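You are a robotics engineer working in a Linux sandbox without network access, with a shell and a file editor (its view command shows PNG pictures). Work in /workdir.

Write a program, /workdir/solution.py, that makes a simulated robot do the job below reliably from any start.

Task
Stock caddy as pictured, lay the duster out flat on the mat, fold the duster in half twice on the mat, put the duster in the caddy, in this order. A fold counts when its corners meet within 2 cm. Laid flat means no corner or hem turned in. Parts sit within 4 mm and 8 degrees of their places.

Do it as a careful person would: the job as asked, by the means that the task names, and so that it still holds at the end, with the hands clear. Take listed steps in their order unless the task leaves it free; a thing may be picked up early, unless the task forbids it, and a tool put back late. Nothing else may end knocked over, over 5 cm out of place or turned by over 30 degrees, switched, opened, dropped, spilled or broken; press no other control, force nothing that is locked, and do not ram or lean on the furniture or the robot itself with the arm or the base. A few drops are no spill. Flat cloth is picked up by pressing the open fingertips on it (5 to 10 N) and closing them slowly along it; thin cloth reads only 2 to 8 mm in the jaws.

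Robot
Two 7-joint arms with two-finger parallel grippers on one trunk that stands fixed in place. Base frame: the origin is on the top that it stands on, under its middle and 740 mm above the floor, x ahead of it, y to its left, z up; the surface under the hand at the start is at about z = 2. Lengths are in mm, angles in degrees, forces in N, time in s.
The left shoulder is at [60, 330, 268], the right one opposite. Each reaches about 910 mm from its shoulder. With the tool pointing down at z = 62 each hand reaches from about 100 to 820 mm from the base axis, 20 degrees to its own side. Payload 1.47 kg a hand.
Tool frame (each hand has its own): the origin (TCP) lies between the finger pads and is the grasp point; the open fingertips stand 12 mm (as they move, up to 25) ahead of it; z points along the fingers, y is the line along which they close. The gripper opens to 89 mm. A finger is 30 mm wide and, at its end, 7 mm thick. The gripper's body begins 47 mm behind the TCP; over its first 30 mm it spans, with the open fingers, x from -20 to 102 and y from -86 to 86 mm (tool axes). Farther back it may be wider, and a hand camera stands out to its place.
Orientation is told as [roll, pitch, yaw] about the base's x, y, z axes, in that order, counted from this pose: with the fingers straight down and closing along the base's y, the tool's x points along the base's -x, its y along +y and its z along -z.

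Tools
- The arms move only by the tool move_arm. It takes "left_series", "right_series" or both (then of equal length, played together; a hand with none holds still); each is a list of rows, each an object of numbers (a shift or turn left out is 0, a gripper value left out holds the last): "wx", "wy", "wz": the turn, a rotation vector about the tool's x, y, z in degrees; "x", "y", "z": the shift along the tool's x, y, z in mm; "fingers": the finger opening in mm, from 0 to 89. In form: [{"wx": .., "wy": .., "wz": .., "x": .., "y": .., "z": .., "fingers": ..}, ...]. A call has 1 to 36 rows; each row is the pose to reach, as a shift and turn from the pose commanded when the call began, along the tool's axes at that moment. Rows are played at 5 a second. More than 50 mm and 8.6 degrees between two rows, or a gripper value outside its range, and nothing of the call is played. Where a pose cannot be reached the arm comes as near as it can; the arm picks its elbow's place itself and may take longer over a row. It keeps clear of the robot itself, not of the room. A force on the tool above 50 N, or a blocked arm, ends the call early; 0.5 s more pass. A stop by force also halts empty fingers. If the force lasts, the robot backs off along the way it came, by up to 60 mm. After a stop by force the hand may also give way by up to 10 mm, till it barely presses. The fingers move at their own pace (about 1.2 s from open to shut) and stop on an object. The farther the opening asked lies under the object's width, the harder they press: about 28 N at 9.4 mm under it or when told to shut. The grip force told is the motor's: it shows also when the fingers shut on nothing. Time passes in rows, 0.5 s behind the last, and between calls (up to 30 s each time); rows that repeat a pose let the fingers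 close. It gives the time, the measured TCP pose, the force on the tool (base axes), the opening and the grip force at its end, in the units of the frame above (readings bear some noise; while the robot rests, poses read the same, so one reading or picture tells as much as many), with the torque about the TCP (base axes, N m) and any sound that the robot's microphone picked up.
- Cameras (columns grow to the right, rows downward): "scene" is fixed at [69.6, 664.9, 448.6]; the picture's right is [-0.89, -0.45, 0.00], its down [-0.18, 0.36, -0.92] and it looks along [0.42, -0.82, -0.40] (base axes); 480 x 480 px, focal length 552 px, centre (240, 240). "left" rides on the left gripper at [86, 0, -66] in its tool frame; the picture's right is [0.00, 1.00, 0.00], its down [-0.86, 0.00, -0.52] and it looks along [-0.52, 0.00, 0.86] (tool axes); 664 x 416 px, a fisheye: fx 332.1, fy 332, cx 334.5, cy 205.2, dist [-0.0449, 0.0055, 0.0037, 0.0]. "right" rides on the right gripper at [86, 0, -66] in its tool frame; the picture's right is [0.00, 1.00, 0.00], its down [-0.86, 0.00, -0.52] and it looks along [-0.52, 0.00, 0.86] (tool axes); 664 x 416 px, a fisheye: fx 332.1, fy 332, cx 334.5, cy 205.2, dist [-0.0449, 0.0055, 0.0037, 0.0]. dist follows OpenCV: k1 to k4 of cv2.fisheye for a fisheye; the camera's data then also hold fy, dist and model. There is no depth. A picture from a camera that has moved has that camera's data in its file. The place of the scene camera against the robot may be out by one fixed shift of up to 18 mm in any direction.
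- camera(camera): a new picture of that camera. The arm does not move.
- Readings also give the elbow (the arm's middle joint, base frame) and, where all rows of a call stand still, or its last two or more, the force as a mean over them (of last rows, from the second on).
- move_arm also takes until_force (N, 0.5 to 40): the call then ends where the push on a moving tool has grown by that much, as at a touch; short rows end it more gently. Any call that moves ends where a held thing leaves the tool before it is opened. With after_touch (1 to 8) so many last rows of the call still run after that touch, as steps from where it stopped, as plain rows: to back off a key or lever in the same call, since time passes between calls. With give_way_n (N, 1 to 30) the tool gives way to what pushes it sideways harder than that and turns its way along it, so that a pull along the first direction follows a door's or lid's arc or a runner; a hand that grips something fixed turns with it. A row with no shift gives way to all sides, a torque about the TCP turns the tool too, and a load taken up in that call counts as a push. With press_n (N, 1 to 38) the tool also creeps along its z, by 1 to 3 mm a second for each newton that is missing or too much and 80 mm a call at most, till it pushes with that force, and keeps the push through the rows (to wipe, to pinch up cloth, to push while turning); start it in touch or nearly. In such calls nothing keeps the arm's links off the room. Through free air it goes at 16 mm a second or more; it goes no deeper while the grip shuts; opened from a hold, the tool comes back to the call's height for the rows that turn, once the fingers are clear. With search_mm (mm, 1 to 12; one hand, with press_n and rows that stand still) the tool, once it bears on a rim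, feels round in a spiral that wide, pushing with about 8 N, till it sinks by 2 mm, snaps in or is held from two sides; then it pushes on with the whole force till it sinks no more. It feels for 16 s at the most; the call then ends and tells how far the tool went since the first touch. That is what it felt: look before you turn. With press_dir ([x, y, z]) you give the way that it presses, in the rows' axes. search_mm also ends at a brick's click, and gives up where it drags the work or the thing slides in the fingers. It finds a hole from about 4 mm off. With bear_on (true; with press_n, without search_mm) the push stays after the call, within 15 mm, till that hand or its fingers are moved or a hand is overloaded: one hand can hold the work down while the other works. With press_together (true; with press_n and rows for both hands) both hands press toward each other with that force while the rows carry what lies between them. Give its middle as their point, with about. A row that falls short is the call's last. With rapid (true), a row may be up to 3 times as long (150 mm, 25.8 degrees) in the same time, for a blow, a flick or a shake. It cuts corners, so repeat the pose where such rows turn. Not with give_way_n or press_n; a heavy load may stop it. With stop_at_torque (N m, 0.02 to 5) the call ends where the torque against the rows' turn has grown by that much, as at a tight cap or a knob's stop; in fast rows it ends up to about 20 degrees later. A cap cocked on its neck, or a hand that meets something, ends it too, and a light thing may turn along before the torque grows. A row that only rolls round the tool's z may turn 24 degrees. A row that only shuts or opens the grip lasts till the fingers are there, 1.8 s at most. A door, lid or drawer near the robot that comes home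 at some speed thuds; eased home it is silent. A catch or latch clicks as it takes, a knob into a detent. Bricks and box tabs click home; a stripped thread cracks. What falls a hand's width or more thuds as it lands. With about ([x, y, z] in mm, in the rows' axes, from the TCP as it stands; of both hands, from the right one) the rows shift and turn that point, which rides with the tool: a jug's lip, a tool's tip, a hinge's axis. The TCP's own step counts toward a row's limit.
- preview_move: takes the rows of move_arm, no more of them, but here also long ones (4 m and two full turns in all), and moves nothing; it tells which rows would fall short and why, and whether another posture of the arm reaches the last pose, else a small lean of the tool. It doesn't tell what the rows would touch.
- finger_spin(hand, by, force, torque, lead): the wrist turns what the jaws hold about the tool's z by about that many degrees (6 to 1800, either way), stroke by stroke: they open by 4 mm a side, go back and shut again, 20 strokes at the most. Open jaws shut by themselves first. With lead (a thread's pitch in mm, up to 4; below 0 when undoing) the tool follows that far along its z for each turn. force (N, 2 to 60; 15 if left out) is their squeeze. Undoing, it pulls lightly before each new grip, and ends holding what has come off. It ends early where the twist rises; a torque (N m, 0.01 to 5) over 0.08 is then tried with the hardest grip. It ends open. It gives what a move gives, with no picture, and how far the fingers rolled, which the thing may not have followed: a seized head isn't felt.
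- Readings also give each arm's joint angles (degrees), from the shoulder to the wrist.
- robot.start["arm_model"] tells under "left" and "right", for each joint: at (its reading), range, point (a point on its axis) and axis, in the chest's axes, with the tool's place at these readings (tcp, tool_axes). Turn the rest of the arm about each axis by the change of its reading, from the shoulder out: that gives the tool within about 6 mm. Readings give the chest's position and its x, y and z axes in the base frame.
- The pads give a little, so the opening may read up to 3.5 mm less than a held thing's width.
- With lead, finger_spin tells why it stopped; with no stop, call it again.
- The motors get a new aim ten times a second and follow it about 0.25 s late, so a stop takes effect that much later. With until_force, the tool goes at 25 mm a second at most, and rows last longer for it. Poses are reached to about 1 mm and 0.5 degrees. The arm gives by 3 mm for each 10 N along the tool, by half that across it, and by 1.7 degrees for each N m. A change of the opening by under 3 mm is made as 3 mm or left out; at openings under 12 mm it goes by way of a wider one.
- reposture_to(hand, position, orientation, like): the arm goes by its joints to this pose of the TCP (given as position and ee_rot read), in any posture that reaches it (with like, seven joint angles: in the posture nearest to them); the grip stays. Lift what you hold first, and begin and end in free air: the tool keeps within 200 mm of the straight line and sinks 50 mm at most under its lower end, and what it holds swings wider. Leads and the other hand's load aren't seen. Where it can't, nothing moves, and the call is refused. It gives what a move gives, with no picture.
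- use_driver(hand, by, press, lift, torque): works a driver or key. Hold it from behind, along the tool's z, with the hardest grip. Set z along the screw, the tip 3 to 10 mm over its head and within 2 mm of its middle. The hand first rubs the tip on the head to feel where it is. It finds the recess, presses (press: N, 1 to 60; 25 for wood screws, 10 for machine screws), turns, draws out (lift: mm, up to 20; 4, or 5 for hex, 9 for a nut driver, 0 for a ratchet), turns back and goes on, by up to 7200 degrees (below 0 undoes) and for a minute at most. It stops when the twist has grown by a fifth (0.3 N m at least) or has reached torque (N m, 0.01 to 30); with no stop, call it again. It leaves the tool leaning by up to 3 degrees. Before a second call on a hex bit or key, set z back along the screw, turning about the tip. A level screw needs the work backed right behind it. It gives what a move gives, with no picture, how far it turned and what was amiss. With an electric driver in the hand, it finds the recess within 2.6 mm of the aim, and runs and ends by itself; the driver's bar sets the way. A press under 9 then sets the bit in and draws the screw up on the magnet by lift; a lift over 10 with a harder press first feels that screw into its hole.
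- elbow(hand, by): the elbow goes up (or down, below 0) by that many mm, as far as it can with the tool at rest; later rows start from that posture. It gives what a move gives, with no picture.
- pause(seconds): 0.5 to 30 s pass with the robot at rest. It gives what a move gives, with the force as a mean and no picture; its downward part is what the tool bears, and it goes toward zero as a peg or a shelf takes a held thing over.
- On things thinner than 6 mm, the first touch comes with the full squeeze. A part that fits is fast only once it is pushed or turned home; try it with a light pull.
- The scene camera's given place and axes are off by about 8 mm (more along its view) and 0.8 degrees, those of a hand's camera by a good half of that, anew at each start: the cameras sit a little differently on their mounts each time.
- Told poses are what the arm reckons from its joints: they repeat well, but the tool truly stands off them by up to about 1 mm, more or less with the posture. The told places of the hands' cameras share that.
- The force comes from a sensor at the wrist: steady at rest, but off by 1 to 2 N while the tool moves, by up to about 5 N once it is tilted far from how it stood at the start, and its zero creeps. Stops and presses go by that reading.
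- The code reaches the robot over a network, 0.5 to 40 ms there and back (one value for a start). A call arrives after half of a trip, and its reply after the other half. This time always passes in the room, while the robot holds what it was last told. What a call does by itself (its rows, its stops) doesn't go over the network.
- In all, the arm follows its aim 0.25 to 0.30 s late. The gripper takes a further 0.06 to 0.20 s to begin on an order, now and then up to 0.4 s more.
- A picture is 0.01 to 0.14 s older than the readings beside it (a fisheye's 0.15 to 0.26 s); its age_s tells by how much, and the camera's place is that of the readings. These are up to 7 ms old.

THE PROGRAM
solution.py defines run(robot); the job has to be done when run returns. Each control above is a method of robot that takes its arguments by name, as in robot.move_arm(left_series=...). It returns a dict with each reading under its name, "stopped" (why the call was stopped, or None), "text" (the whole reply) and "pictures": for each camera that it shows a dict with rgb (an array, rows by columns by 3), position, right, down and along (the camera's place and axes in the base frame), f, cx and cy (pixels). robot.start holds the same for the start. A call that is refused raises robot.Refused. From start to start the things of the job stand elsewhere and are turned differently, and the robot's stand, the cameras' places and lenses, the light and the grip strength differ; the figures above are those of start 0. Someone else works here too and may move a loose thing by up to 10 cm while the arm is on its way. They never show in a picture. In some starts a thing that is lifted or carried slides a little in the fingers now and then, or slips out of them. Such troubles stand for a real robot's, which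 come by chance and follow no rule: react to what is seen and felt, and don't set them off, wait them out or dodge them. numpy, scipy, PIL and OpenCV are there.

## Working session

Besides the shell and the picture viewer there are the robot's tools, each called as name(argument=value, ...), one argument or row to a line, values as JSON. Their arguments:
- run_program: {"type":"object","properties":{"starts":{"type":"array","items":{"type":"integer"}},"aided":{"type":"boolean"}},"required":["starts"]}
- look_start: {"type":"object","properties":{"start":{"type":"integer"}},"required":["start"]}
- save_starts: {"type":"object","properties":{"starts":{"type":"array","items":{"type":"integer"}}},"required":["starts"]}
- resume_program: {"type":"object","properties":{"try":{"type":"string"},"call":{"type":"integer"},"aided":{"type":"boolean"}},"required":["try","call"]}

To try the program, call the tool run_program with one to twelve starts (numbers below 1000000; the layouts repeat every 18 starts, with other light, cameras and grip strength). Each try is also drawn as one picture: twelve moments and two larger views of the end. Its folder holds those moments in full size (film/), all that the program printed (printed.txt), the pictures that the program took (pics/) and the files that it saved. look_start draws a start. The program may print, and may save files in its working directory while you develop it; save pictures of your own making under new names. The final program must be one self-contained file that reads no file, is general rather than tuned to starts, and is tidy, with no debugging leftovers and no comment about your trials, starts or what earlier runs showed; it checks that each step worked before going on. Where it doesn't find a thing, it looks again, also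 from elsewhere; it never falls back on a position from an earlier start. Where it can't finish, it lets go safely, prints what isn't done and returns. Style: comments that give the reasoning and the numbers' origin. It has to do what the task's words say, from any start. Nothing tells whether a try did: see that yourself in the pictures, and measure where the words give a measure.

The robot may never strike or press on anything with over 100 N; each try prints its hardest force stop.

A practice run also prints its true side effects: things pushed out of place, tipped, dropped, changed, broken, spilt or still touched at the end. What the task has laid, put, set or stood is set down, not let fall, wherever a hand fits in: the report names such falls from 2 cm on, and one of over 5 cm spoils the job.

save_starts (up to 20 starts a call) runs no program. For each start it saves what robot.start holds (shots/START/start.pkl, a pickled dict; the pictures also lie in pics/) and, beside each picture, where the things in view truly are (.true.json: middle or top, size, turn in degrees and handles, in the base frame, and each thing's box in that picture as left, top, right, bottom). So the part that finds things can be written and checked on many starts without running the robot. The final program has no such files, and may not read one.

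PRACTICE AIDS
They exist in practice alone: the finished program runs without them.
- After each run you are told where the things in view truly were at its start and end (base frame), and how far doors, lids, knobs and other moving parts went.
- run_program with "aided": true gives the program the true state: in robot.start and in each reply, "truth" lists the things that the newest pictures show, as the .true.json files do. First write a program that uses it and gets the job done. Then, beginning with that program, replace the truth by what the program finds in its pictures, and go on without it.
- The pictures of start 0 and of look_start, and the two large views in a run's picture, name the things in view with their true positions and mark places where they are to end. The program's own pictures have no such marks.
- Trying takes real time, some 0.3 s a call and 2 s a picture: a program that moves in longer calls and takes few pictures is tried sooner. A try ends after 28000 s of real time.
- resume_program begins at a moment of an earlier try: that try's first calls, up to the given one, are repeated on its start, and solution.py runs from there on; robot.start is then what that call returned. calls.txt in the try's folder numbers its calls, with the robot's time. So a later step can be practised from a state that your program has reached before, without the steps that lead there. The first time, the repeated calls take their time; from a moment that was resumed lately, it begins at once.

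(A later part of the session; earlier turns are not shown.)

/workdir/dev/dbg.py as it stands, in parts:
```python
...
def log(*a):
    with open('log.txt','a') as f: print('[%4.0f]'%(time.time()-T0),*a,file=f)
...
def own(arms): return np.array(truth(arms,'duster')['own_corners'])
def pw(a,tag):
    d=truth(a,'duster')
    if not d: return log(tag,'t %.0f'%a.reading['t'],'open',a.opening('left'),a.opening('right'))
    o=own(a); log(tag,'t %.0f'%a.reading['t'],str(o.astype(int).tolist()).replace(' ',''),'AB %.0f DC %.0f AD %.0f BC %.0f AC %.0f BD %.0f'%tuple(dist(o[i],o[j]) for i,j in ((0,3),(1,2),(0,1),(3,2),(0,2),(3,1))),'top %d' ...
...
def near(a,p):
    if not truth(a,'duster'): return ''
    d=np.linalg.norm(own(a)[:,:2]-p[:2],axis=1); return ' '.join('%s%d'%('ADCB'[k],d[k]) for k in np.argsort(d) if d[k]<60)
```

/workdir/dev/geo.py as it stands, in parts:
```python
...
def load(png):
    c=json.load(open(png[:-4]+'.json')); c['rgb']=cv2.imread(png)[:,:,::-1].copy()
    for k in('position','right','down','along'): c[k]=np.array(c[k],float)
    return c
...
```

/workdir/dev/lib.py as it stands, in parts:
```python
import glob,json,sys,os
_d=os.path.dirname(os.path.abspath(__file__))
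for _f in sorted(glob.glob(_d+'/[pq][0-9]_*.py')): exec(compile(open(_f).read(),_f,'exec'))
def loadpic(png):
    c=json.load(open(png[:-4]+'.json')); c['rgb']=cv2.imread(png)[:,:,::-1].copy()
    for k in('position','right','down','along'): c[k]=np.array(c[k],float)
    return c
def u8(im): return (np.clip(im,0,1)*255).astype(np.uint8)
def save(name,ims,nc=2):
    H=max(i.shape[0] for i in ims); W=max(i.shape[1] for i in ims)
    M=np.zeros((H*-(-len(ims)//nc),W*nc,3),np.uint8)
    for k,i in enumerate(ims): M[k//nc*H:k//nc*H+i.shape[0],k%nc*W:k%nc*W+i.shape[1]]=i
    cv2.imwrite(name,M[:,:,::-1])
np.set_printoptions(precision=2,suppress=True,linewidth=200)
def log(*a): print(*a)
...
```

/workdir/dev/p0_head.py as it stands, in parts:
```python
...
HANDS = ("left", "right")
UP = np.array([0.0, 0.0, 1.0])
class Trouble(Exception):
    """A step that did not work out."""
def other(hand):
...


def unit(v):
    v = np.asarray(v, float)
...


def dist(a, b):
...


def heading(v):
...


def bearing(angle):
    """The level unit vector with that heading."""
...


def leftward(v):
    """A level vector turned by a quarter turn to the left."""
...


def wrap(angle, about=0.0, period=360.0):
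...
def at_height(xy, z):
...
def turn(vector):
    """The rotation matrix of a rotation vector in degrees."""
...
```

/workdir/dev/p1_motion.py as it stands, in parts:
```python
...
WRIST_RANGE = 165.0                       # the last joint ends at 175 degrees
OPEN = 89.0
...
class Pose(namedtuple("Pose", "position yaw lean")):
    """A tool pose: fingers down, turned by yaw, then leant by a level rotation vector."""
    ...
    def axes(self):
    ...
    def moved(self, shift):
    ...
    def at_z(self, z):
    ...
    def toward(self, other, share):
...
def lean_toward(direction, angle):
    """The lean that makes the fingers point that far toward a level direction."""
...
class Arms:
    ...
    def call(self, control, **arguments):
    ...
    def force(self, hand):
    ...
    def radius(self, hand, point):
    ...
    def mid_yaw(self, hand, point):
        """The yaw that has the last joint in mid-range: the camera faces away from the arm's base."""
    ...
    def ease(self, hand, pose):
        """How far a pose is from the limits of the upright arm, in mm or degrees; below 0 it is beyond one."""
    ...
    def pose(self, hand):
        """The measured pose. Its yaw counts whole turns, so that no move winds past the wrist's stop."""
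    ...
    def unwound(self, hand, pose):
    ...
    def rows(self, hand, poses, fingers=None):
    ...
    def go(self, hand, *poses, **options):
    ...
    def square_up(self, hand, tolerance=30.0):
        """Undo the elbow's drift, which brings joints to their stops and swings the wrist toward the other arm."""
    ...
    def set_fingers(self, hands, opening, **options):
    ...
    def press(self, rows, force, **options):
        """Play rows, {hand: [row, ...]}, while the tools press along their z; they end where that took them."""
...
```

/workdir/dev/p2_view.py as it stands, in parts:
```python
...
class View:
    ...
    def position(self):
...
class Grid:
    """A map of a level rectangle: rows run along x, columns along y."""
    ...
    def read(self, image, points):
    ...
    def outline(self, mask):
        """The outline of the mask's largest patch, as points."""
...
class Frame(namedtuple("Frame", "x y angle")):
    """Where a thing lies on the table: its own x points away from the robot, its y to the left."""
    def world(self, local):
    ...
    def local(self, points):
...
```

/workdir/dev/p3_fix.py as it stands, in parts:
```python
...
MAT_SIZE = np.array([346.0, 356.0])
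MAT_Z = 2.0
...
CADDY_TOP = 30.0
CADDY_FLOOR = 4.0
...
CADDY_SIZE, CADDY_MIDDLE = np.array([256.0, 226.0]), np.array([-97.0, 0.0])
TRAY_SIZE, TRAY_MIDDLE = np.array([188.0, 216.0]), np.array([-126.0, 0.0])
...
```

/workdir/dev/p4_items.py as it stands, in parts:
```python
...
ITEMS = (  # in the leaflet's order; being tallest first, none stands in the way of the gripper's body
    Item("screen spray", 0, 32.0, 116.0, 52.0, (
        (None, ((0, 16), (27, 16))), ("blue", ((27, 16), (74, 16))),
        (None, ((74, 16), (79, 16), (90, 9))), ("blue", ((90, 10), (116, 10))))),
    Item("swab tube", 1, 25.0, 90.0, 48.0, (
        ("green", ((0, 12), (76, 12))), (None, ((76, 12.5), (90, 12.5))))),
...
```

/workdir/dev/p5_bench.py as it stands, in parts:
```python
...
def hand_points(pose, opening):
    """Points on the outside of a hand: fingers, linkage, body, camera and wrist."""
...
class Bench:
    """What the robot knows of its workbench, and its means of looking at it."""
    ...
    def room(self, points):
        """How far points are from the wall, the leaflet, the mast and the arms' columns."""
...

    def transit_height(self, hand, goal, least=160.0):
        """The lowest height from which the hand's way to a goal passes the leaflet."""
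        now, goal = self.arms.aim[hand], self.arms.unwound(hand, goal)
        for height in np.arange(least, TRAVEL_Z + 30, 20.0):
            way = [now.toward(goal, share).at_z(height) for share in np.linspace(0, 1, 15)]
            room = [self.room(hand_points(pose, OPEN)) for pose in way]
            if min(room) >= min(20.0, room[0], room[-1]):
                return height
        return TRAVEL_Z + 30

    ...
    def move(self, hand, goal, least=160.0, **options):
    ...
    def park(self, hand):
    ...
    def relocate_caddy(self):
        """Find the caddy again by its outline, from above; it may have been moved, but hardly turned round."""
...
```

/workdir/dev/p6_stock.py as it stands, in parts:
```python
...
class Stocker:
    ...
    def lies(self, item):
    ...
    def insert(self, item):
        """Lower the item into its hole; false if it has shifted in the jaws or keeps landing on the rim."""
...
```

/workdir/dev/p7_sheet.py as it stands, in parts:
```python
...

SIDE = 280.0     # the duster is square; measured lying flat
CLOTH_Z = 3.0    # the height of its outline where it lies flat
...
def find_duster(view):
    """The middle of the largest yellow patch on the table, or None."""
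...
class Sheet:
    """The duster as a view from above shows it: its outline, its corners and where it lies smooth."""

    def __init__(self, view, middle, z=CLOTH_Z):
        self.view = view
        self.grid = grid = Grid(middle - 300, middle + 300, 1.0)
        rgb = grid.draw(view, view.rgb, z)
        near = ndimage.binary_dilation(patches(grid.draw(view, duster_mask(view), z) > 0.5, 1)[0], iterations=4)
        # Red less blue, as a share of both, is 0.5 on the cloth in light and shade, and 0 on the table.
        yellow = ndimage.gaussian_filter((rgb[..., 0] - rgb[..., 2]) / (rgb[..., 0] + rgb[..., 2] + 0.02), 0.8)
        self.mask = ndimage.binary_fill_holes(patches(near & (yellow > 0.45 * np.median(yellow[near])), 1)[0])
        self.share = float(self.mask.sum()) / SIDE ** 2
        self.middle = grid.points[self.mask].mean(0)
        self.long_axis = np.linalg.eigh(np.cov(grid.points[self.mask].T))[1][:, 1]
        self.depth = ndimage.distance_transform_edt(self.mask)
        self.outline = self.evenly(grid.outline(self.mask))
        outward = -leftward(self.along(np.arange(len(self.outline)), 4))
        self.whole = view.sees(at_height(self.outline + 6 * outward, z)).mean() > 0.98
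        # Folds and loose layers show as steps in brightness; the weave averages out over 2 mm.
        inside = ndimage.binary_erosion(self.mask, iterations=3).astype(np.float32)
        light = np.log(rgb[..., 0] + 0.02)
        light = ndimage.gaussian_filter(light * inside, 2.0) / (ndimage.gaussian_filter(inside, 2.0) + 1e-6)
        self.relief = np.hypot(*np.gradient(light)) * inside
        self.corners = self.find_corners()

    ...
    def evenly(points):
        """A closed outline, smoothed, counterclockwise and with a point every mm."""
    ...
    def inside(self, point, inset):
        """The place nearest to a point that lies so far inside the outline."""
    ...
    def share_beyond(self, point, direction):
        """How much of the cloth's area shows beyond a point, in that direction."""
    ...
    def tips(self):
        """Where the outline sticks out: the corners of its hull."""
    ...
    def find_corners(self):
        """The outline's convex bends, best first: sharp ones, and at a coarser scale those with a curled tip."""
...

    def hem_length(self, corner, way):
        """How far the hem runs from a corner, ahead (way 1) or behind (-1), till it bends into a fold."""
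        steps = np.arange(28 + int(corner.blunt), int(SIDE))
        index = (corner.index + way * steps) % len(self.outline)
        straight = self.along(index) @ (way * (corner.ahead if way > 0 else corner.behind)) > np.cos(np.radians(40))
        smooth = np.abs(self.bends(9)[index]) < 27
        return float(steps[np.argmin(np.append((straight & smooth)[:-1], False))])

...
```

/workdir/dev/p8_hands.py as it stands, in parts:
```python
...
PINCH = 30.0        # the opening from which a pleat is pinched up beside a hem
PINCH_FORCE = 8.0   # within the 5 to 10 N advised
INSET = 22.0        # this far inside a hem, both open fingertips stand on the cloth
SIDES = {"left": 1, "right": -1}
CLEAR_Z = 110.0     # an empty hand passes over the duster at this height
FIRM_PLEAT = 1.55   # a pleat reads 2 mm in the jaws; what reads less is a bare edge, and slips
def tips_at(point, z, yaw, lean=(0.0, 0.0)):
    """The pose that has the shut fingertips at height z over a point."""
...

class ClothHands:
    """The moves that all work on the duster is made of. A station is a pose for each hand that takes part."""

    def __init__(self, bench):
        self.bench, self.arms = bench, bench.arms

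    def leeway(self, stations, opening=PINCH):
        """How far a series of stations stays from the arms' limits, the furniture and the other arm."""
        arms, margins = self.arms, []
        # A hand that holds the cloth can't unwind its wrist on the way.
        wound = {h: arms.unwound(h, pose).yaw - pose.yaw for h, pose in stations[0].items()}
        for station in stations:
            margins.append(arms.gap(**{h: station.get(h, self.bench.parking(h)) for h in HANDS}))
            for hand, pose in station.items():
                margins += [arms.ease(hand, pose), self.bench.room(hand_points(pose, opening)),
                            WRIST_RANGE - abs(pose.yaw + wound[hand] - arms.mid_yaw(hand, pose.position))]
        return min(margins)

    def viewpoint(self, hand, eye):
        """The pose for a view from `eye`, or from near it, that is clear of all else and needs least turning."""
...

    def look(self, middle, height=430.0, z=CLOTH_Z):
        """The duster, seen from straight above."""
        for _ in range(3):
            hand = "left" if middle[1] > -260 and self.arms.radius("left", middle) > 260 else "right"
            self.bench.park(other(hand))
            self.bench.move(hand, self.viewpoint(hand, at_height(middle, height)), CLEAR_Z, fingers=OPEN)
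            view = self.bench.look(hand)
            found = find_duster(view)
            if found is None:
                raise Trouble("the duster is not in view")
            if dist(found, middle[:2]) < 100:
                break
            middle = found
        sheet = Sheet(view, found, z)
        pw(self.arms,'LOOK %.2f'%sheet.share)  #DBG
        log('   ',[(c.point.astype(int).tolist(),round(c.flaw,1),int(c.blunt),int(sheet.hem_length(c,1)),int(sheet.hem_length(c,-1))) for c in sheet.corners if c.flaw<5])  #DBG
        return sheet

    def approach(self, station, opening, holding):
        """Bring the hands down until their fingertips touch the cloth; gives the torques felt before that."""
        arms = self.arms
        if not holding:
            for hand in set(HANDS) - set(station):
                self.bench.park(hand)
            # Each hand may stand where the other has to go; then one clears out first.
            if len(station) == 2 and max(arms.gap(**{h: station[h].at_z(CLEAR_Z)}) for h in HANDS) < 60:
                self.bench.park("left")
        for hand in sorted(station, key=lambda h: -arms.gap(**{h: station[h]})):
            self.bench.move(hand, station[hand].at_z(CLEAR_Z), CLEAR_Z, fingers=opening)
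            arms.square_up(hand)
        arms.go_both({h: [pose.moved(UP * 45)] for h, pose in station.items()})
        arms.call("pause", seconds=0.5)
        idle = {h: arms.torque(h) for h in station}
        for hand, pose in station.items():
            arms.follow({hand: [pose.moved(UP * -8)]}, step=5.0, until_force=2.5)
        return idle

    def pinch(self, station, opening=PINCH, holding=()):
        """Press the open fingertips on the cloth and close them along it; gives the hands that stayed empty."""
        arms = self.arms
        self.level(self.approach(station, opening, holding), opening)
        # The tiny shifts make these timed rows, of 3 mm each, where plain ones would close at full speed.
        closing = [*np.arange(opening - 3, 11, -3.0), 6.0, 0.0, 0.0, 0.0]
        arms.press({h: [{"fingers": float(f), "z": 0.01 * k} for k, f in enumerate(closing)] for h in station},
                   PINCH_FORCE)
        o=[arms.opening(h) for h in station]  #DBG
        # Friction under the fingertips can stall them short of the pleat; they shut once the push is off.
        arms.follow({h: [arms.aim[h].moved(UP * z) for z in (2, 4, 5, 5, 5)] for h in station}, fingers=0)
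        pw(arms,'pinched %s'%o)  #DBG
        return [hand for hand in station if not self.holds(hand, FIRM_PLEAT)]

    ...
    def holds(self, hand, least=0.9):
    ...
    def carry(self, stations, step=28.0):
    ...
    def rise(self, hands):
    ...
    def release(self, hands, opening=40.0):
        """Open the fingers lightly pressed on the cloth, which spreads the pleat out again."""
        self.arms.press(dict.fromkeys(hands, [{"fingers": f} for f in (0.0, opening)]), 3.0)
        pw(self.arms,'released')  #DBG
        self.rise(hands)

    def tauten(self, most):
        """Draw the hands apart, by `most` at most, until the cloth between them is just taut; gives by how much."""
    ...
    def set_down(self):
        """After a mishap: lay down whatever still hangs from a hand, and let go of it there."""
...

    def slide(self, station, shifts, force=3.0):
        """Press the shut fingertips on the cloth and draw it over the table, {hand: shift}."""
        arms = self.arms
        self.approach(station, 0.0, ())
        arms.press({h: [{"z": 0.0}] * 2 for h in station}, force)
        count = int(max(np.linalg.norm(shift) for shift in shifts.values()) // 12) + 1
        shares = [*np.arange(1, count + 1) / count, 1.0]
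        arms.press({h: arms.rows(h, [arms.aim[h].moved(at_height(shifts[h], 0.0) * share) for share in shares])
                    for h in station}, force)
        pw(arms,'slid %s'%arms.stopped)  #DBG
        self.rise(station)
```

```bash
cd /workdir; cp dev/p9_lay.py dev/old_p9b.txt; python3 - <<'E'
import re
def sub(f,a,b,n=1):
    s=open(f).read(); assert s.count(a)>=1,(f,a); open(f,'w').write(s.replace(a,b,n))
f='dev/p7_sheet.py'
sub(f,'SIDE = 280.0     # the duster is square; measured lying flat','SIDE = 274.0     # the duster is square; this is how it measures in a picture, lying flat')
sub(f,'''        self.long_axis = np.linalg.eigh(np.cov(grid.points[self.mask].T))[1][:, 1]
''','')
s=open(f).read()
i=s.index('        # Folds and loose layers show'); j=s.index('        self.corners = self.find_corners()')
s=s[:i]+'''        # The smallest rectangle round it; of its four turns, the one nearest to the robot's own.
        centre, _, angle = cv2.minAreaRect(self.outline.astype(np.float32))
        self.box = Frame(*centre, wrap(angle, period=90))
        self.size = np.ptp(self.box.local(self.outline), axis=0)
        # What sticks out along its diagonals: far right, far left, near left and near right.
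        self.quad = np.array([self.outline[np.argmax(self.outline @ bearing(self.box.angle + diagonal))]
                              for diagonal in (-45, 45, 135, 225)])
'''+s[j:]
i=s.index('    def hem_length(')
s=s[:i]+'''    def is_flat(self):
        """Whether it shows all of its square. The least that can be turned in, a strip 23 mm wide or a
        corner cut that far back, shortens a side or blunts a corner; a ridge leaves a notch in the outline."""
        sides = np.linalg.norm(self.quad - np.roll(self.quad, 1, axis=0), axis=1)
        blunt = (self.size - np.abs(2 * self.box.local(self.quad))).sum(1) / 2
        notch = (self.size / 2 - np.abs(self.box.local(self.outline))).min(1)
        self.dbg=(sides.round(),blunt.round(),notch.max().round(1))  #DBG
        return self.whole and sides.min() > SIDE - 12 and np.ptp(sides) < 11 and blunt.max() < 13 and notch.max() < 9


'''
s=s.replace('its outline, its corners and where it lies smooth."""','its outline and its corners."""')
open(f,'w').write(s)

f='dev/p5_bench.py'
sub(f,'''    def transit_height(''','''    def caddy_room(self, points):
        """How far points are from the stocked caddy: from its walls, and from its row of items."""
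        def outside(middle, size):
            return (np.abs(self.caddy.local(points) - middle) - np.divide(size, 2)).max(1)

        z = points[:, 2]
        walls = np.max([outside(CADDY_MIDDLE, CADDY_SIZE), -outside(TRAY_MIDDLE, TRAY_SIZE), z - CADDY_TOP], axis=0)
        items = np.maximum(outside((0, 0), (44, 215)), z - CADDY_FLOOR - max(item.height for item in ITEMS))
        return float(min(walls.min(), items.min()))

    def transit_height(''')

f='dev/p8_hands.py'
sub(f,'''        for station in stations:
            margins.append(''','''        between = [{h: a[h].toward(b[h], share) for h in a}
                   for a, b in zip(stations, stations[1:]) for share in (1 / 3, 2 / 3)]
        for station in stations + between:
            margins.append(''')
sub(f,'''                margins += [arms.ease(hand, pose), self.bench.room(hand_points(pose, opening)),
                            WRIST_RANGE - abs(pose.yaw + wound[hand] - arms.mid_yaw(hand, pose.position))]
        return min(margins)
''','''                points = hand_points(pose, opening)
                margins += [arms.ease(hand, pose), self.bench.room(points), self.bench.caddy_room(points),
                            WRIST_RANGE - abs(pose.yaw + wound[hand] - arms.mid_yaw(hand, pose.position))]
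            if min(margins) < 0:
                break
        return min(margins)

    def best(self, plans, opening=PINCH):
        """Of (merit, stations, plan), the plan of most merit that the arms have room for, or None.

        Checking the room takes time, so `stations` is a function that gives them. 20 mm of room is plenty.
        """
        most, chosen = -np.inf, None
        for merit, stations, plan in sorted(plans, key=lambda plan: -plan[0]):
            if merit > most and (room := self.leeway(stations(), opening)) > 0:
                if merit - max(20 - room, 0) / 10 > most:
                    most, chosen = merit - max(20 - room, 0) / 10, plan
        return chosen
''')
s=open(f).read()
i=s.index('    def look(self'); j=s.index('    def approach(')
s=s[:i]+'''    def look(self, middle, height=430.0, z=CLOTH_Z):
        """The duster, seen from straight above; where it isn't, the mat and the table beside it are tried."""
        places = [self.bench.mat.world(place) for place in ((0, 0), (0, 350), (-60, -300), (200, 400))]
        sheet = None
        for _ in range(3 + len(places)):
            hand = "left" if middle[1] > -260 and self.arms.radius("left", middle) > 260 else "right"
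            self.bench.park(other(hand))
            self.bench.move(hand, self.viewpoint(hand, at_height(middle, height)), CLEAR_Z, fingers=OPEN)
            view = self.bench.look(hand)
            found = find_duster(view)
            if found is not None:
                sheet = Sheet(view, found, z)
                if dist(sheet.middle, middle[:2]) < (100 if sheet.whole else 15):
                    break
                middle = sheet.middle
            elif places:
                middle, height = places.pop(0), 480.0
        if not sheet:
            raise Trouble("the duster was not found")
        pw(self.arms,'LOOK %.2f'%sheet.share)  #DBG
        log('   ',sheet.is_flat(),*sheet.dbg,np.array(sheet.box).round(),sheet.size.round(),[round(c.flaw,1) for c in sheet.corners if c.flaw<5])  #DBG
        return sheet

'''+s[j:]
i=s.index('    def slide(self')
s=s[:i]+'''    def slide(self, start, end):
        """Press the shut fingertips on the cloth and draw it over the table, from one station to another."""
        arms = self.arms
        self.approach(start, 0.0, ())
        arms.press({h: [{"z": 0.0}] * 2 for h in start}, LIGHT_FORCE)
        shifts = {h: end[h].position - start[h].position for h in start}
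        count = min(int(max(map(np.linalg.norm, shifts.values())) // 12) + 1, 35)
        shares = [*np.arange(1, count + 1) / count, 1.0]
        arms.press({h: arms.rows(h, [arms.aim[h].moved(shifts[h] * share) for share in shares]) for h in start},
                   LIGHT_FORCE)
        pw(arms,'slid %s %s'%(arms.stopped,[arms.force(h) for h in start]))  #DBG
        self.rise(start)


'''
s=s.replace('[{"fingers": f} for f in (0.0, opening)]), 3.0)','[{"fingers": f} for f in (0.0, 0.0, opening)]), LIGHT_FORCE)')
s=s.replace('INSET = 22.0 ','LIGHT_FORCE = 3.0   # enough for the fingertips to take the cloth along\nINSET = 22.0 ')
open(f,'w').write(s)
E
cat > dev/p9_lay.py <<'E'
# ---------------------------------------------------------------------------------------------
# Opening the duster
# ---------------------------------------------------------------------------------------------

TRAIL_LEAN = 20.0   # the fingers point back along cloth that they draw, so it isn't kinked at their tips
HEM_SPAN = SIDE - 2 * INSET
FLAP = 13.0         # a hem pinched at the inset hangs this far out of the jaws
HANG_Z = 335.0      # held beside two corners, the cloth hangs 245 mm down; held anyhow, up to this much

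# A place to pinch, the corner of the outline that it lies in if there is a clean one, and what it promises.
Hold = namedtuple("Hold", "point tip corner merit")


class Pair(namedtuple("Pair", "middle heading span splay twists")):
    """Two hands on one line of the cloth, which runs with that heading from the right hand to the left one.

    They lean apart by `splay` to make room for their wrists; `twists` are their yaws less the heading.
    """

    def hands(self, lean):
        along = bearing(self.heading)
        return {h: (self.middle + side * self.span / 2 * along, self.heading + self.twists[h],
                    np.add(lean, lean_toward(-side * along, self.splay))) for h, side in SIDES.items()}

    def touching(self):
        return {h: touching(*place) for h, place in self.hands((0.0, 0.0)).items()}

    def at(self, z, shift=(0.0, 0.0), lean=(0.0, 0.0)):
        return {h: tips_at(point + shift, z, yaw, tilt) for h, (point, yaw, tilt) in self.hands(lean).items()}

    def lifted(self):
        """The pair as it is carried: with some slack, and less the 15 mm a side that splayed fingers stand inward."""
        return self._replace(span=0.95 * (self.span - 30 * (self.splay > 0)))


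def twist_choices():
    """A hand pinches the same pleat with its camera on either side."""
    return [dict(zip(HANDS, halves)) for halves in product((0.0, 180.0), repeat=2)]


class Opener(ClothHands):
    """Opens the heap.

    Hung taut from two places and drawn down over the table, the cloth shows its own corners at the tail end.
    Hung from two of those, it lies open.
    """

    tail = None  # the direction in which the part that hung lowest was laid

    def take(self, station, inward):
        """Pinch the cloth up; a hand that stays empty tries again, wider and farther inside."""
        empty = self.pinch(station)
        if empty:
            self.release(empty)
            again = {h: station[h].moved(at_height(8 * unit(inward - station[h].position[:2]), 0.0)) for h in empty}
            self.pinch(again, PINCH + 14, holding=set(station) - set(empty))
        if not all(self.holds(hand, FIRM_PLEAT) for hand in station):
            raise Trouble("the fingers came up empty")

    def holds_on(self, sheet):
        corners = [corner for corner in sheet.corners if corner.flaw < 3.0]
        places = [(corner.point, corner) for corner in corners]
        places += [(tip, None) for tip in sheet.tips() if all(dist(tip, corner.point) > 30 for corner in corners)]
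        for tip, corner in places:
            merit = 0.8 * min(3.5 - corner.flaw, 2.5) if corner else 0.0
            if self.tail is not None:
                way = sheet.outline @ self.tail
                merit += 2.0 * (tip @ self.tail - way.min()) / np.ptp(way)
            yield Hold(sheet.inside(tip, INSET), tip, corner, merit)

    def trail_plans(self, sheet):
        """Ways to hang the duster from one hand and draw it away from the robot, beside the leaflet."""
        back = lean_toward((-1, 0), TRAIL_LEAN)

        def stations(hand, grip, quarter, far, lane):
            yaw = wrap(180 + quarter, self.arms.mid_yaw(hand, np.array([350, lane])))
            return [{hand: pose} for pose in (
                grip, grip.at_z(150), tips_at((180, lane), 375, yaw, back), tips_at((190, lane), 330, yaw, back),
                tips_at((far - 70, lane), 35, yaw, back / 2), tips_at((far, lane), 8, yaw))]

        for hold in self.holds_on(sheet):
            # In a heap no corner looks clean; what sticks out farthest is most likely one.
            merit = dist(hold.tip, sheet.middle) / 20 + hold.merit / 4 + hold.point[0] / 80
            inward = heading(sheet.middle - hold.point)
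            for hand, quarter, lean, far, aside in product(HANDS, (0, 180), (0, 14, -14), (560, 510), (0, 50)):
                grip = touching(hold.point, inward + quarter, lean_toward(bearing(inward), lean))
                lane = max(self.bench.mat.y + self.bench.leaflet[1] + 60, 70) + aside
                plan = partial(stations, hand, self.arms.unwound(hand, grip), quarter, far, lane)
                yield merit + far / 100 - aside / 100 - abs(lean) / 20, plan, plan

    def trail(self, sheet):
        plan = self.best(self.trail_plans(sheet))
        if not plan:
            raise Trouble("no hand can get at the duster")
        stations = plan()
        log('TRAIL',[{h:(p.position.astype(int).tolist(),int(p.yaw)) for h,p in st.items()} for st in (stations[0],stations[-1])])  #DBG
        self.take(stations[0], sheet.middle)
        self.tail = None
        self.carry(stations[1:3])
        self.arms.call("pause", seconds=0.5)
        pw(self.arms,'hanging')  #DBG
        self.carry(stations[3:])
        self.release(stations[0])
        self.tail = np.array([-1.0, 0.0])
        return middle_of(stations[-1]) + 110 * self.tail

    def lift_stations(self, pair):
        """From the pinch up to where the duster hangs free, across the robot's front."""
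        turn_by = wrap(90 - pair.heading)
        pair = pair._replace(heading=90 - turn_by)
        return [pair.touching(), pair.lifted().at(130.0), *(
            pair.lifted()._replace(heading=pair.heading + share * turn_by).at(
                130 + share * (HANG_Z - 130), share * (np.array([340.0, 20.0]) - pair.middle))
            for share in (1 / 3, 2 / 3, 1))]

    def pair_merit(self, sheet, first, second):
        """How likely two holds are the ends of a hem that has the cloth on its left."""
        span, outward = dist(first.point, second.point), -leftward(unit(second.point - first.point))
        # What lies right of the line ends up as a flap; with a corner there, the line is a diagonal.
        flap = sheet.share_beyond(first.point + INSET * outward, outward)
        across = any(corner.flaw < 3.0 and (corner.point - first.point) @ outward > 2.5 * INSET
                     for corner in sheet.corners)
        too_long = max(dist(first.tip, second.tip) - SIDE - 4, span - HEM_SPAN - 18, 0)
        if span < 88 or flap > 0.35 * sheet.share:
            return None
        return first.merit + second.merit + min(span, HEM_SPAN) / 60 - min(too_long / 8, 4) - 12 * flap - 2 * across

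    def pair_plans(self, sheet):
        """Ways to take the duster in both hands, with the direction along x in which it is then laid."""
        for first, second in permutations(self.holds_on(sheet), 2):
            merit, line = self.pair_merit(sheet, first, second), second.point - first.point
            if merit is None:
                continue
            # A pleat runs along the hem where that shows, and else along the line.
            slants = [wrap(heading(hem) - heading(line)) if hem is not None and hem @ unit(line) > 0.7 else 0.0
                      for hem in (first.corner and first.corner.ahead, second.corner and -second.corner.behind)]
            for way, halves, splay in product((1, -1), twist_choices(), (0, 8, 16, 24)):
                twists = {h: halves[h] + slant for h, slant in zip(("right", "left")[::way], slants)}
                pair = Pair(first.point + line / 2, heading(way * line), np.linalg.norm(line), splay, twists)
                turn_by = abs(wrap(90 - pair.heading))
                if turn_by < 125:
                    yield merit - splay / 16 - turn_by / 200, partial(self.lift_stations, pair), (pair, way)

    def lay_plans(self, pair, way):
        """Ways to draw the hanging duster down over the table, near the mat and with room for its tail."""
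        back, ahead = lean_toward((-way, 0), TRAIL_LEAN), lean_toward((way, 0), 15.0)

        def stations(pair, travel, lean):
            # It comes down as fast as the hands go forward, and is then drawn on for what way is left.
            drop = min(travel - 25, 250 if abs(pair.span - HEM_SPAN) < 20 else 305)
            path = ((-travel, HANG_Z, lean * back), (5 - travel, drop, lean * back),
                    (drop - travel - 24, FLAP + 16, lean * back), (0, FLAP + 12, ahead),
                    # Dragged on, the flap would be turned in; so the hands come down backward, which turns it out.
                    (0, FLAP + 4, ahead), (-FLAP, 9, 0 * ahead),
                    # The hem is to be stretched this far afterward.
                    (60, 9, 0 * ahead))
            return [pair.at(z, (way * x, 0), tilt) for x, z, tilt in path]

        ends = range(440, 570, 30) if way > 0 else range(200, 330, 30)
        for end, y, travel, lean, splay in product(ends, np.arange(self.bench.mat.y + 20, 240, 35), (340, 300, 270),
                                                   (1, 0), {0, 16, pair.splay}):
            tail = np.array([[end - way * travel + 25, y + side * pair.span / 2, 0.0] for side in (-1, 1)])
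            if self.bench.room(tail) > 0:
                plan = partial(stations, pair._replace(middle=np.array([end, y]), splay=splay), travel, lean)
                astray = dist((end - way * 115, y), self.bench.mat[:2])
                yield travel / 70 + lean / 3 - splay / 12 - astray / 150, plan, plan

    def lay(self, pair, way, sheet):
        stations = self.lift_stations(pair)
        log('PAIR way %d span %.0f splay %d'%(way,pair.span,pair.splay),{h:(p.position[:2].astype(int).tolist(),int(p.yaw),near(self.arms,p.position)) for h,p in stations[0].items()})  #DBG
        self.take(stations[0], sheet.middle)
        self.tail = None
        self.carry(stations[1:])
        span = pair.lifted().span
        span += self.tauten(340.0 - span)
        pw(self.arms,'hanging')  #DBG
        # Now that the line is taut, the pleats run along it.
        twists = {h: 180.0 * np.round(twist / 180) for h, twist in pair.twists.items()}
        plan = self.best(self.lay_plans(Pair(None, 90.0, span, pair.splay, twists), way))
        if not plan:
            raise Trouble("there is no room to lay the duster down")
        stations = plan()[:-1]
        log('  lay',[{h[0]:p.position.astype(int).tolist() for h,p in st.items()} for st in (stations[0],stations[-1])])  #DBG
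        self.carry(stations[:1])
        self.arms.call("pause", seconds=0.7)
        self.carry(stations[1:4])
        self.carry(stations[4:], step=6.0)
        self.release(HANDS)
        self.tail = np.array([-way, 0.0])
        return middle_of(stations[-1]) + 100 * self.tail

    def open_further(self, sheet):
        """One step toward an open duster; gives about where it then lies. A heap is too small for two hands."""
        plan = self.best(self.pair_plans(sheet)) if self.tail is not None or sheet.share > 0.3 else None
        return self.lay(*plan, sheet) if plan else self.trail(sheet)


E
python3 - <<'E'
f='/workdir/dev/p8_hands.py'; s=open(f).read()
s=s.replace('''class ClothHands:''','''def middle_of(station):
    return np.mean([pose.position[:2] for pose in station.values()], axis=0)


class ClothHands:''')
open(f,'w').write(s)
E
cat > dev/q0_flat.py <<'E'
# ---------------------------------------------------------------------------------------------
# Laying the duster flat on the mat
# ---------------------------------------------------------------------------------------------

class Flattener(Opener):
    """Takes the last ridges out of the open duster and draws it onto the mat."""

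    def place(self):
        """Where its middle is to lie: near the mat's, but with its corner clear of the right arm's column."""
        corner = self.bench.mat.world((-SIDE / 2, -SIDE / 2))
        return self.bench.mat.world(np.full(2, np.clip(110 - self.arms.radius("right", corner), 8, 25)))

    def on_mat(self, sheet):
        return (np.abs(self.bench.mat.local(sheet.outline)) < MAT_SIZE / 2 - 3).all()

    def stretch_plans(self, sheet, way):
        """Ways to press on the corners of the far hem (way 1) or the near one (-1) and draw them out and apart."""
        head, tail = (sheet.quad[[0, 1]], sheet.quad[[3, 2]])[::way]
        # A corner may have no more than its flap free, so the fingertips stand at its very edge.
        points = [sheet.inside(corner + 14 * unit(far - corner), 7.0) for corner, far in (head, head[::-1])]
        # On the way the hem is turned square to the mat, by as much as so short a pull allows.
        angle = heading(tail[1] - tail[0])
        angle += np.clip(self.bench.mat.angle + 90 - angle, -7, 7)
        forward, line = way * bearing(angle - 90), points[1] - points[0]

        def stations(twists, drag):
            start = Pair(np.mean(points, axis=0), heading(line), np.linalg.norm(line), 0, twists)
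            # The fingers end 8 mm farther apart than the hem lets them, slipping on it, so that it is taut.
            end = start._replace(middle=tail.mean(0) + (SIDE - 7 + drag) * forward, span=SIDE - 28 + 10)
            turned = {h: twist + start.heading - angle for h, twist in twists.items()}
            return [start.touching(), end._replace(heading=angle, twists=turned).touching()]

        for twists, drag in product(twist_choices(), (30, 20, 10)):
            plan = partial(stations, twists, drag)
            yield drag / 10, plan, plan

    def stretch(self, sheet, way):
        """Gives where the duster then lies, or None if the hands have no room for it."""
        plan = self.best(self.stretch_plans(sheet, way), 0.0)
        log('STRETCH',way,plan and [{h[0]:p.position[:2].astype(int).tolist() for h,p in st.items()} for st in plan()])  #DBG
        if not plan:
            return None
        self.slide(*plan())
        return middle_of(plan()[1]) - (way * SIDE / 2, 0)

    def draw_plans(self, sheet):
        """Ways to draw the flat duster toward its place. Drawn from straight ahead of its middle, it doesn't turn."""
        whole = self.place() - sheet.middle
        for shift in (whole, whole * (1, 0), whole * (0, 1), whole * (1, 0.5), whole / 2):
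            rooms = [self.bench.room(at_height(sheet.outline[::20] + share * shift, 0.0))
                     for share in np.linspace(0, 1, 7)]
            gain = 1 - dist(whole, shift) / np.linalg.norm(whole)
            if np.linalg.norm(shift) < 3 or gain <= 0 or min(rooms) < min(rooms[0], rooms[-1], 0) - 3:
                continue
            ahead = shift / np.abs(Frame(0, 0, sheet.box.angle).local(shift)).max()
            for lead, hand, yaw in product((120, 95, 70), HANDS, range(0, 360, 45)):
                start = self.arms.unwound(hand, touching(sheet.middle + lead * ahead, yaw))
                stations = [{hand: start}, {hand: start.moved(at_height(shift, 0.0))}]
                merit = 2.5 * gain + lead / 50 - abs(start.yaw - self.arms.aim[hand].yaw) / 600
                yield merit, stations.copy, stations

    def draw(self, sheet):
        stations = self.best(self.draw_plans(sheet), 0.0)
        if not stations:
            raise Trouble("no hand can draw the duster onto the mat")
        log('DRAW',[{h[0]:p.position[:2].astype(int).tolist() for h,p in st.items()} for st in stations])  #DBG
        self.slide(*stations)
        return sheet.middle + middle_of(stations[1]) - middle_of(stations[0])

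    def lay_flat(self, middle):
        """Work on the duster till it shows flat on the mat; gives that sight of it."""
        untried = [1, -1]  # the hems not stretched since it was last laid or drawn
        for _ in range(40):
            sheet = self.look(middle)
            flat, middle = sheet.is_flat(), None
            if flat and self.on_mat(sheet):
                return sheet
            askew = abs(sheet.box.angle - self.bench.mat.angle) > 5
            try:
                # Stretching takes out ridges, which cost up to a quarter of its area, but nothing turned in.
                while middle is None and untried and (askew if flat else sheet.share > 1.02 - 0.12 * len(untried)):
                    middle = self.stretch(sheet, untried.pop(0))
                if middle is None and flat:
                    middle, untried = self.draw(sheet), [1, -1]
                elif middle is None:
                    middle = self.open_further(sheet)
                    untried = [-int(self.tail[0]), int(self.tail[0])]
            except Trouble as why:
                print(f"Trying again: {why}")
                log('TROUBLE',why)  #DBG
                self.set_down()
                middle = sheet.middle
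        raise Trouble("the duster would not lie flat on the mat")


E
cat > dev/q1_fold.py <<'E'
# ---------------------------------------------------------------------------------------------
# Folding the duster and putting it away
# ---------------------------------------------------------------------------------------------

HALF = SIDE / 2
FOLD_PINCH = 46.0   # from this opening the pleat rises within about 11 mm of the middle between the fingers
PACK_INSET = 45.0   # the doubled cloth is pinched this far from its hems, where it lies thin and even
PACK_Z = 8.0        # the height of the folded duster's outline
# How the fingertips lay down a half that hangs 129 mm below them: (way to go, height over the floor).
# Forward they go a little faster than down, which keeps it taut.
FOLD_PATH = ((165.0, 150.0), (135.0, 120.0), (25.0, 24.0))


class Folder(Flattener):
    """Folds the duster by lifting it along a middle line: its halves then hang corner to corner."""

    def first_fold_plans(self, sheet):
        mat = self.bench.mat
        right, left = (sheet.quad[[0, 1]] + sheet.quad[[3, 2]]) / 2
        back = lean_toward(-bearing(mat.angle), TRAIL_LEAN)

        def stations(twists, end, lean):
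            pair = Pair((left + right) / 2, heading(left - right), dist(left, right) - 36, 0, twists)
            laid = pair._replace(middle=mat.world((end, mat.local(pair.middle)[1])), heading=mat.angle + 90)
            return [pair.touching(), pair.at(150.0), *(laid.at(MAT_Z + z, -left_to_go * bearing(mat.angle), lean * back)
                                                       for left_to_go, z in (*FOLD_PATH, (0, 9)))]

        for twists, end, lean in product(twist_choices(), range(60, 151, 15), (1, 0)):
            plan = partial(stations, twists, end, lean)
            yield lean - end / 100, plan, plan

    def fold_once(self, sheet):
        """Fold the near half onto the far one; gives the sight of the result."""
        plan = self.best(self.first_fold_plans(sheet), FOLD_PINCH)
        if not plan:
            raise Trouble("there is no room to fold the duster")
        stations = plan()
        log('FOLD1',[{h[0]:(p.position.astype(int).tolist(),int(p.yaw)) for h,p in st.items()} for st in (stations[0],stations[-1])])  #DBG
        if self.pinch(stations[0], FOLD_PINCH):
            raise Trouble("the fingers came up empty")
        self.carry(stations[1:3], step=18.0)
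        self.arms.call("pause", seconds=1.0)
        pw(self.arms,'hanging')  #DBG
        self.carry(stations[3:], step=18.0)
        self.arms.set_fingers(HANDS, 22.0)
        self.rise(HANDS)
        return self.look(middle_of(stations[-1]) - (HALF / 2 - 10, 0), 330.0, PACK_Z)

    def pack_stations(self, grip, middle, floor, way, half_turn, lean):
        """How the right hand lays the twice folded duster that hangs from it, along y and about a middle."""
        yaw = wrap(self.bench.mat.angle, grip.yaw, 180.0) + half_turn
        forward = way * bearing(self.bench.mat.angle + 90)
        # The first fold lies away from the robot, unless the hand has turned round.
        to_fold = bearing(self.bench.mat.angle + half_turn)
        end = middle + (HALF / 2 - 9) * forward - (HALF / 2 - PACK_INSET) * to_fold
        return [{"right": tips_at(end - left_to_go * forward, floor + z, yaw, lean_toward(-forward, lean))}
                for left_to_go, z in ((163, 186), *FOLD_PATH[1:], (0, 13))]

    def second_fold_plans(self, point, angle):
        def stations(yaw, way, middle):
            grip = self.arms.unwound("right", touching(point, yaw))
            return [{"right": grip}, {"right": grip.at_z(185.0)}, *self.pack_stations(grip, middle, MAT_Z, way, 0, 0)]

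        for yaw, way, x, y in product((angle, angle + 180), (-1, 1), (0, 40, 80), (0, 40)):
            plan = partial(stations, yaw, way, self.bench.mat.world((x, y)))
            yield (yaw != angle) - way - (x + y) / 100, plan, plan

    def fold_again(self, sheet):
        """Fold the left half onto the right one; gives the sight of the result and the pose that takes its fold."""
        arms = self.arms
        point = sheet.box.world((PACK_INSET - sheet.size[0] / 2, 0.0))
        plan = self.best(self.second_fold_plans(point, sheet.box.angle), FOLD_PINCH)
        if not plan:
            raise Trouble("there is no room to fold the duster")
        stations = plan()
        log('FOLD2',[{h[0]:(p.position.astype(int).tolist(),int(p.yaw)) for h,p in st.items()} for st in (stations[0],stations[-1])])  #DBG
        if self.pinch(stations[0], FOLD_PINCH + 2):
            raise Trouble("the fingers came up empty")
        self.carry(stations[1:3], step=18.0)
        arms.call("pause", seconds=1.0)
        pw(arms,'hanging')  #DBG
        self.carry(stations[3:], step=18.0)
        end, forward = stations[-1]["right"], unit(middle_of(stations[-1]) - middle_of(stations[2]))
        # Bent back over the pack before it is let go, the pleat stays upright, as a handle.
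        bent = Pose(end.position + at_height(3 * forward, -4.0), end.yaw, lean_toward(forward, 35.0))
        arms.go("right", bent, step=10.0)
        arms.set_fingers(["right"], 30.0)
        arms.go("right", bent.moved(-40 * bent.axes[:, 2]), end.at_z(130.0))
        return self.look(end.position[:2] - HALF / 2 * forward, 330.0, PACK_Z), end.moved(-3 * UP)

    def stow_plans(self, handle):
        tray = self.bench.caddy.world(TRAY_MIDDLE)

        def stations(way, half_turn, lean, x, ahead):
            laying = self.pack_stations(handle, tray + (x, way * ahead), CADDY_FLOOR, way, half_turn, lean)
            # On the way it hangs above the tallest item.
            over = tips_at(tray, 265.0, laying[0]["right"].yaw)
            return [{"right": pose} for pose in (handle, handle.at_z(290.0), over)] + laying

        for way, half_turn, lean, x, ahead in product((-1, 1), (0, 180, -180), (0, 15, 30), (-8, 0, 8), (10, 22)):
            plan = partial(stations, way, half_turn, lean, x, ahead)
            flipped = (way < 0) == bool(half_turn)
            yield -flipped - abs(half_turn) / 400 - lean / 60 - abs(x) / 40 - ahead / 60, plan, plan

    def stow(self, handle):
        """Take the folded duster by its fold and lay it in the caddy's tray; gives the sight of it there."""
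        arms = self.arms
        self.bench.park("left")
        self.bench.relocate_caddy()
        plan = self.best(self.stow_plans(handle), 25.0)
        if not plan:
            raise Trouble("there is no room to lay the duster in the caddy")
        stations = plan()
        log('STOW',[{h[0]:(p.position.astype(int).tolist(),int(p.yaw),p.lean.round()) for h,p in st.items()} for st in (stations[0],stations[3],stations[-1])])  #DBG
        self.bench.move("right", handle.at_z(CLEAR_Z), CLEAR_Z, fingers=45.0)
        arms.square_up("right")
        arms.go("right", handle, step=20.0)
        self.shut(["right"], 45.0)
        pw(arms,'regripped')  #DBG
        self.carry(stations[1:2], step=15.0)
        self.carry(stations[2:4], step=22.0)
        arms.call("pause", seconds=1.0)
        pw(arms,'hanging')  #DBG
        self.carry(stations[4:], step=18.0)
        arms.set_fingers(["right"], 25.0)
        end = arms.aim["right"]
        arms.go("right", end.moved(-40 * end.axes[:, 2]), end.at_z(190.0))
        return self.look(self.bench.caddy.world(TRAY_MIDDLE), 330.0, PACK_Z + 4)

    def shut(self, hands, opening):
        self.arms.call("move_arm", **{h + "_series": closing_rows(opening, 6.0) for h in hands})


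E
python3 - <<'E'
f='/workdir/dev/p8_hands.py'; s=open(f).read()
a=s.index('        # The tiny shifts make these'); b=s.index("        o=[arms.opening")
s=s[:a]+'        arms.press(dict.fromkeys(station, closing_rows(opening, 3.0)), PINCH_FORCE)\n'+s[b:]
s=s.replace('def middle_of(','''def closing_rows(opening, step):
    """Rows that shut the fingers slowly. The tiny shifts make them timed; plain ones would close at full speed."""
    openings = [*np.arange(opening - step, 11, -step), 6.0, 0.0, 0.0, 0.0]
    return [{"fingers": float(f), "z": 0.01 * k} for k, f in enumerate(openings)]


def middle_of(''')
open(f,'w').write(s)
E
cat > dev/t10.py <<'E'
# feasibility of all cloth plans for each place of the mat
import sys; sys.path.insert(0,'dev')
from t5 import *
import time
class R:
    def __init__(s,st): s.start=pickle.load(open(f'shots/{st}/start.pkl','rb'))
class Fake(Sheet):
    def __init__(s,c,ang=0,size=(274,274)):
        s.box=Frame(*c,ang); s.size=np.array(size,float); s.middle=np.array(c,float)
        s.quad=s.box.world(np.array([(1,-1),(1,1),(-1,1),(-1,-1)])*s.size/2); s.outline=Sheet.evenly(np.vstack([np.linspace(s.quad[k],s.quad[(k+1)%4],200) for k in range(4)]))
        s.grid=Grid(s.middle-300,s.middle+300,1.); s.mask=(np.abs(s.box.local(s.grid.points))<s.size/2).all(-1); s.depth=ndimage.distance_transform_edt(s.mask)
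def D(st): return {h[0]:(*p.position.astype(int).tolist(),int(p.yaw),int(np.linalg.norm(p.lean))) for h,p in st.items()}
if __name__=='__main__':
  for mat in ((347,-150),(347,-250),(297,-200),(297,-250),(247,-200)):
    b=Bench(R(0)); b.leaflet=(-240,212); b.mat=Frame(*mat,0); b.caddy=Frame(mat[0]+67,mat[1]-325,0); f=Folder(b); print('MAT',mat)
    for way in (1,-1):
        for span in (110,150,230,310):
            out=[]
            for tw in twist_choices():
                t=time.time(); pl=f.best(f.lay_plans(Pair(None,90.,span,0 if span>200 else 16,tw),way))
                out.append(pl and (*pl.args[0].middle.astype(int).tolist(),pl.args[0].splay,*pl.args[1:],'%.1fs'%(time.time()-t)))
            print(' lay',way,span,*out)
            if span==230:
                c=np.array(out[0][:2])-(way*95,0); s=Fake(c)
                for k in range(4):
                    st=f.best(f.draw_plans(s),0.)
                    print('   draw',c.round(),st and (D(st[0]),D(st[1])))
                    if not st: break
                    c=c+middle_of(st[1])-middle_of(st[0]); s=Fake(c)
                    if f.on_mat(s): break
    s=Fake(f.place()); print(' stretch',[bool(f.best(f.stretch_plans(s,w),0.)) for w in (1,-1)])
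    st=f.best(f.first_fold_plans(s),46.)(); print(' fold1',D(st[0]),D(st[2]),D(st[-1]),'%.0f'%f.leeway(st,46.))
    p=middle_of(st[-1])-(80,0); st=f.best(f.second_fold_plans(p,0),46.)(); print(' fold2',D(st[0]),D(st[2]),D(st[-1]),'%.0f'%f.leeway(st,46.))
    pl=f.best(f.stow_plans(st[-1]['right']),25.); print(' stow',pl and (pl.args,D(pl()[3]),D(pl()[-1]),'%.0f'%f.leeway(pl(),25.)))
E
python3 dev/t10.py 2>&1 | sed 's/np.float64//g' | cut -c1-220
```

```text
MAT (347, -150)
 lay 1 110 None None (440, -130, 16, 270, 1, '2.7s') None
 lay 1 150 (440, -95, 16, 270, 1, '1.1s') None (440, -130, 0, 270, 1, '1.7s') (440, 45, 16, 270, 1, '1.6s')
 lay 1 230 (440, -60, 0, 270, 1, '0.6s') (440, -25, 16, 340, 1, '0.6s') (440, -25, 0, 270, 1, '1.3s') (440, 45, 0, 270, 1, '1.2s')
   draw [345 -60] ({'l': (359, -180, 28, 0, 0)}, {'l': (369, -262, 28, 0, 0)})
 lay 1 310 (440, -25, 0, 270, 1, '0.6s') (440, 10, 0, 340, 1, '0.2s') (440, -25, 0, 270, 1, '0.7s') (440, 10, 0, 270, 1, '0.8s')
 lay -1 110 None None (230, 10, 16, 270, 1, '1.1s') None
 lay -1 150 None None (230, -60, 0, 270, 1, '0.7s') None
 lay -1 230 (230, -25, 0, 270, 1, '0.4s') (320, 220, 16, 340, 1, '0.6s') (230, -25, 0, 270, 1, '0.4s') (230, 10, 0, 270, 1, '0.4s')
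   draw [325 -25] ({'l': (355, -145, 28, 0, 0)}, {'l': (385, -262, 28, 0, 0)})
 lay -1 310 (320, 220, 16, 340, 1, '0.6s') (320, 220, 16, 340, 1, '0.5s') (320, 220, 16, 340, 1, '0.6s') (320, 220, 16, 340, 1, '0.5s')
 stretch [True, False]
 fold1 {'l': (355, -23, 28, 270, 0), 'r': (355, -261, 28, 270, 0)} {'l': (295, -23, 175, 270, 19), 'r': (295, -261, 175, 270, 19)} {'l': (460, -23, 34, 270, 19), 'r': (460, -261, 34, 270, 19)} 19
 fold2 {'r': (380, -142, 28, -180, 0)} {'r': (323, -46, 213, -180, 0)} {'r': (323, -209, 40, -180, 0)} 80
 stow ((-1, 0, 0, 0, 10), {'r': (264, -381, 215, -180, 0)}, {'r': (264, -544, 42, -180, 0)}, '12')
MAT (347, -250)
 lay 1 110 None None (440, -160, 16, 270, 1, '3.6s') None
 lay 1 150 (440, -90, 16, 270, 1, '1.3s') None (440, -160, 0, 270, 1, '2.2s') (560, 190, 16, 340, 1, '1.7s')
 lay 1 230 (440, -55, 0, 270, 1, '0.9s') (440, -20, 16, 340, 1, '1.0s') (440, -20, 0, 270, 1, '1.8s') (560, 155, 0, 340, 1, '1.3s')
   draw [345 -55] ({'r': (351, -175, 28, -44, 0)}, {'r': (361, -362, 28, -44, 0)})
 lay 1 310 (440, -20, 0, 270, 1, '1.0s') (440, 15, 0, 340, 1, '0.5s') (440, -20, 0, 270, 1, '1.1s') (440, -20, 0, 270, 1, '1.2s')
 lay -1 110 None None (320, 50, 16, 340, 1, '1.3s') None
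 lay -1 150 (320, 50, 16, 340, 1, '0.4s') None (320, 50, 0, 340, 1, '0.2s') (320, 50, 16, 340, 1, '0.4s')
 lay -1 230 (320, 85, 0, 300, 1, '0.5s') (320, 225, 16, 340, 1, '1.1s') (320, 85, 0, 300, 1, '0.5s') (320, 85, 0, 300, 1, '0.5s')
   draw [415  85] ({'r': (392, -35, 28, -44, 0)}, {'r': (332, -362, 28, -44, 0)})
 lay -1 310 (320, 225, 16, 340, 1, '1.3s') (320, 225, 16, 340, 1, '1.0s') (320, 225, 16, 340, 1, '1.3s') (320, 225, 16, 340, 1, '1.0s')
 stretch [True, False]
 fold1 {'l': (355, -123, 28, 270, 0), 'r': (355, -361, 28, 270, 0)} {'l': (295, -123, 175, 270, 19), 'r': (295, -361, 175, 270, 19)} {'l': (460, -123, 34, 270, 19), 'r': (460, -361, 34, 270, 19)} 12
 fold2 {'r': (380, -242, 28, -180, 0)} {'r': (323, -146, 213, -180, 0)} {'r': (323, -309, 40, -180, 0)} 54
 stow ((-1, 0, 0, 0, 10), {'r': (264, -481, 215, -180, 0)}, {'r': (264, -644, 42, -180, 0)}, '12')
MAT (297, -200)
 lay 1 110 None None None None
 lay 1 150 None None (530, 205, 0, 340, 1, '2.2s') (560, 205, 16, 340, 1, '1.8s')
 lay 1 230 None (470, 205, 16, 270, 1, '1.6s') None (530, 205, 0, 300, 1, '1.4s')
Traceback (most recent call last):
  File "/workdir/dev/t10.py", line 24, in <module>
    c=np.array(out[0][:2])-(way*95,0); s=Fake(c)
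               ~~~~~~^^^^
TypeError: 'NoneType' object is not subscriptable
```

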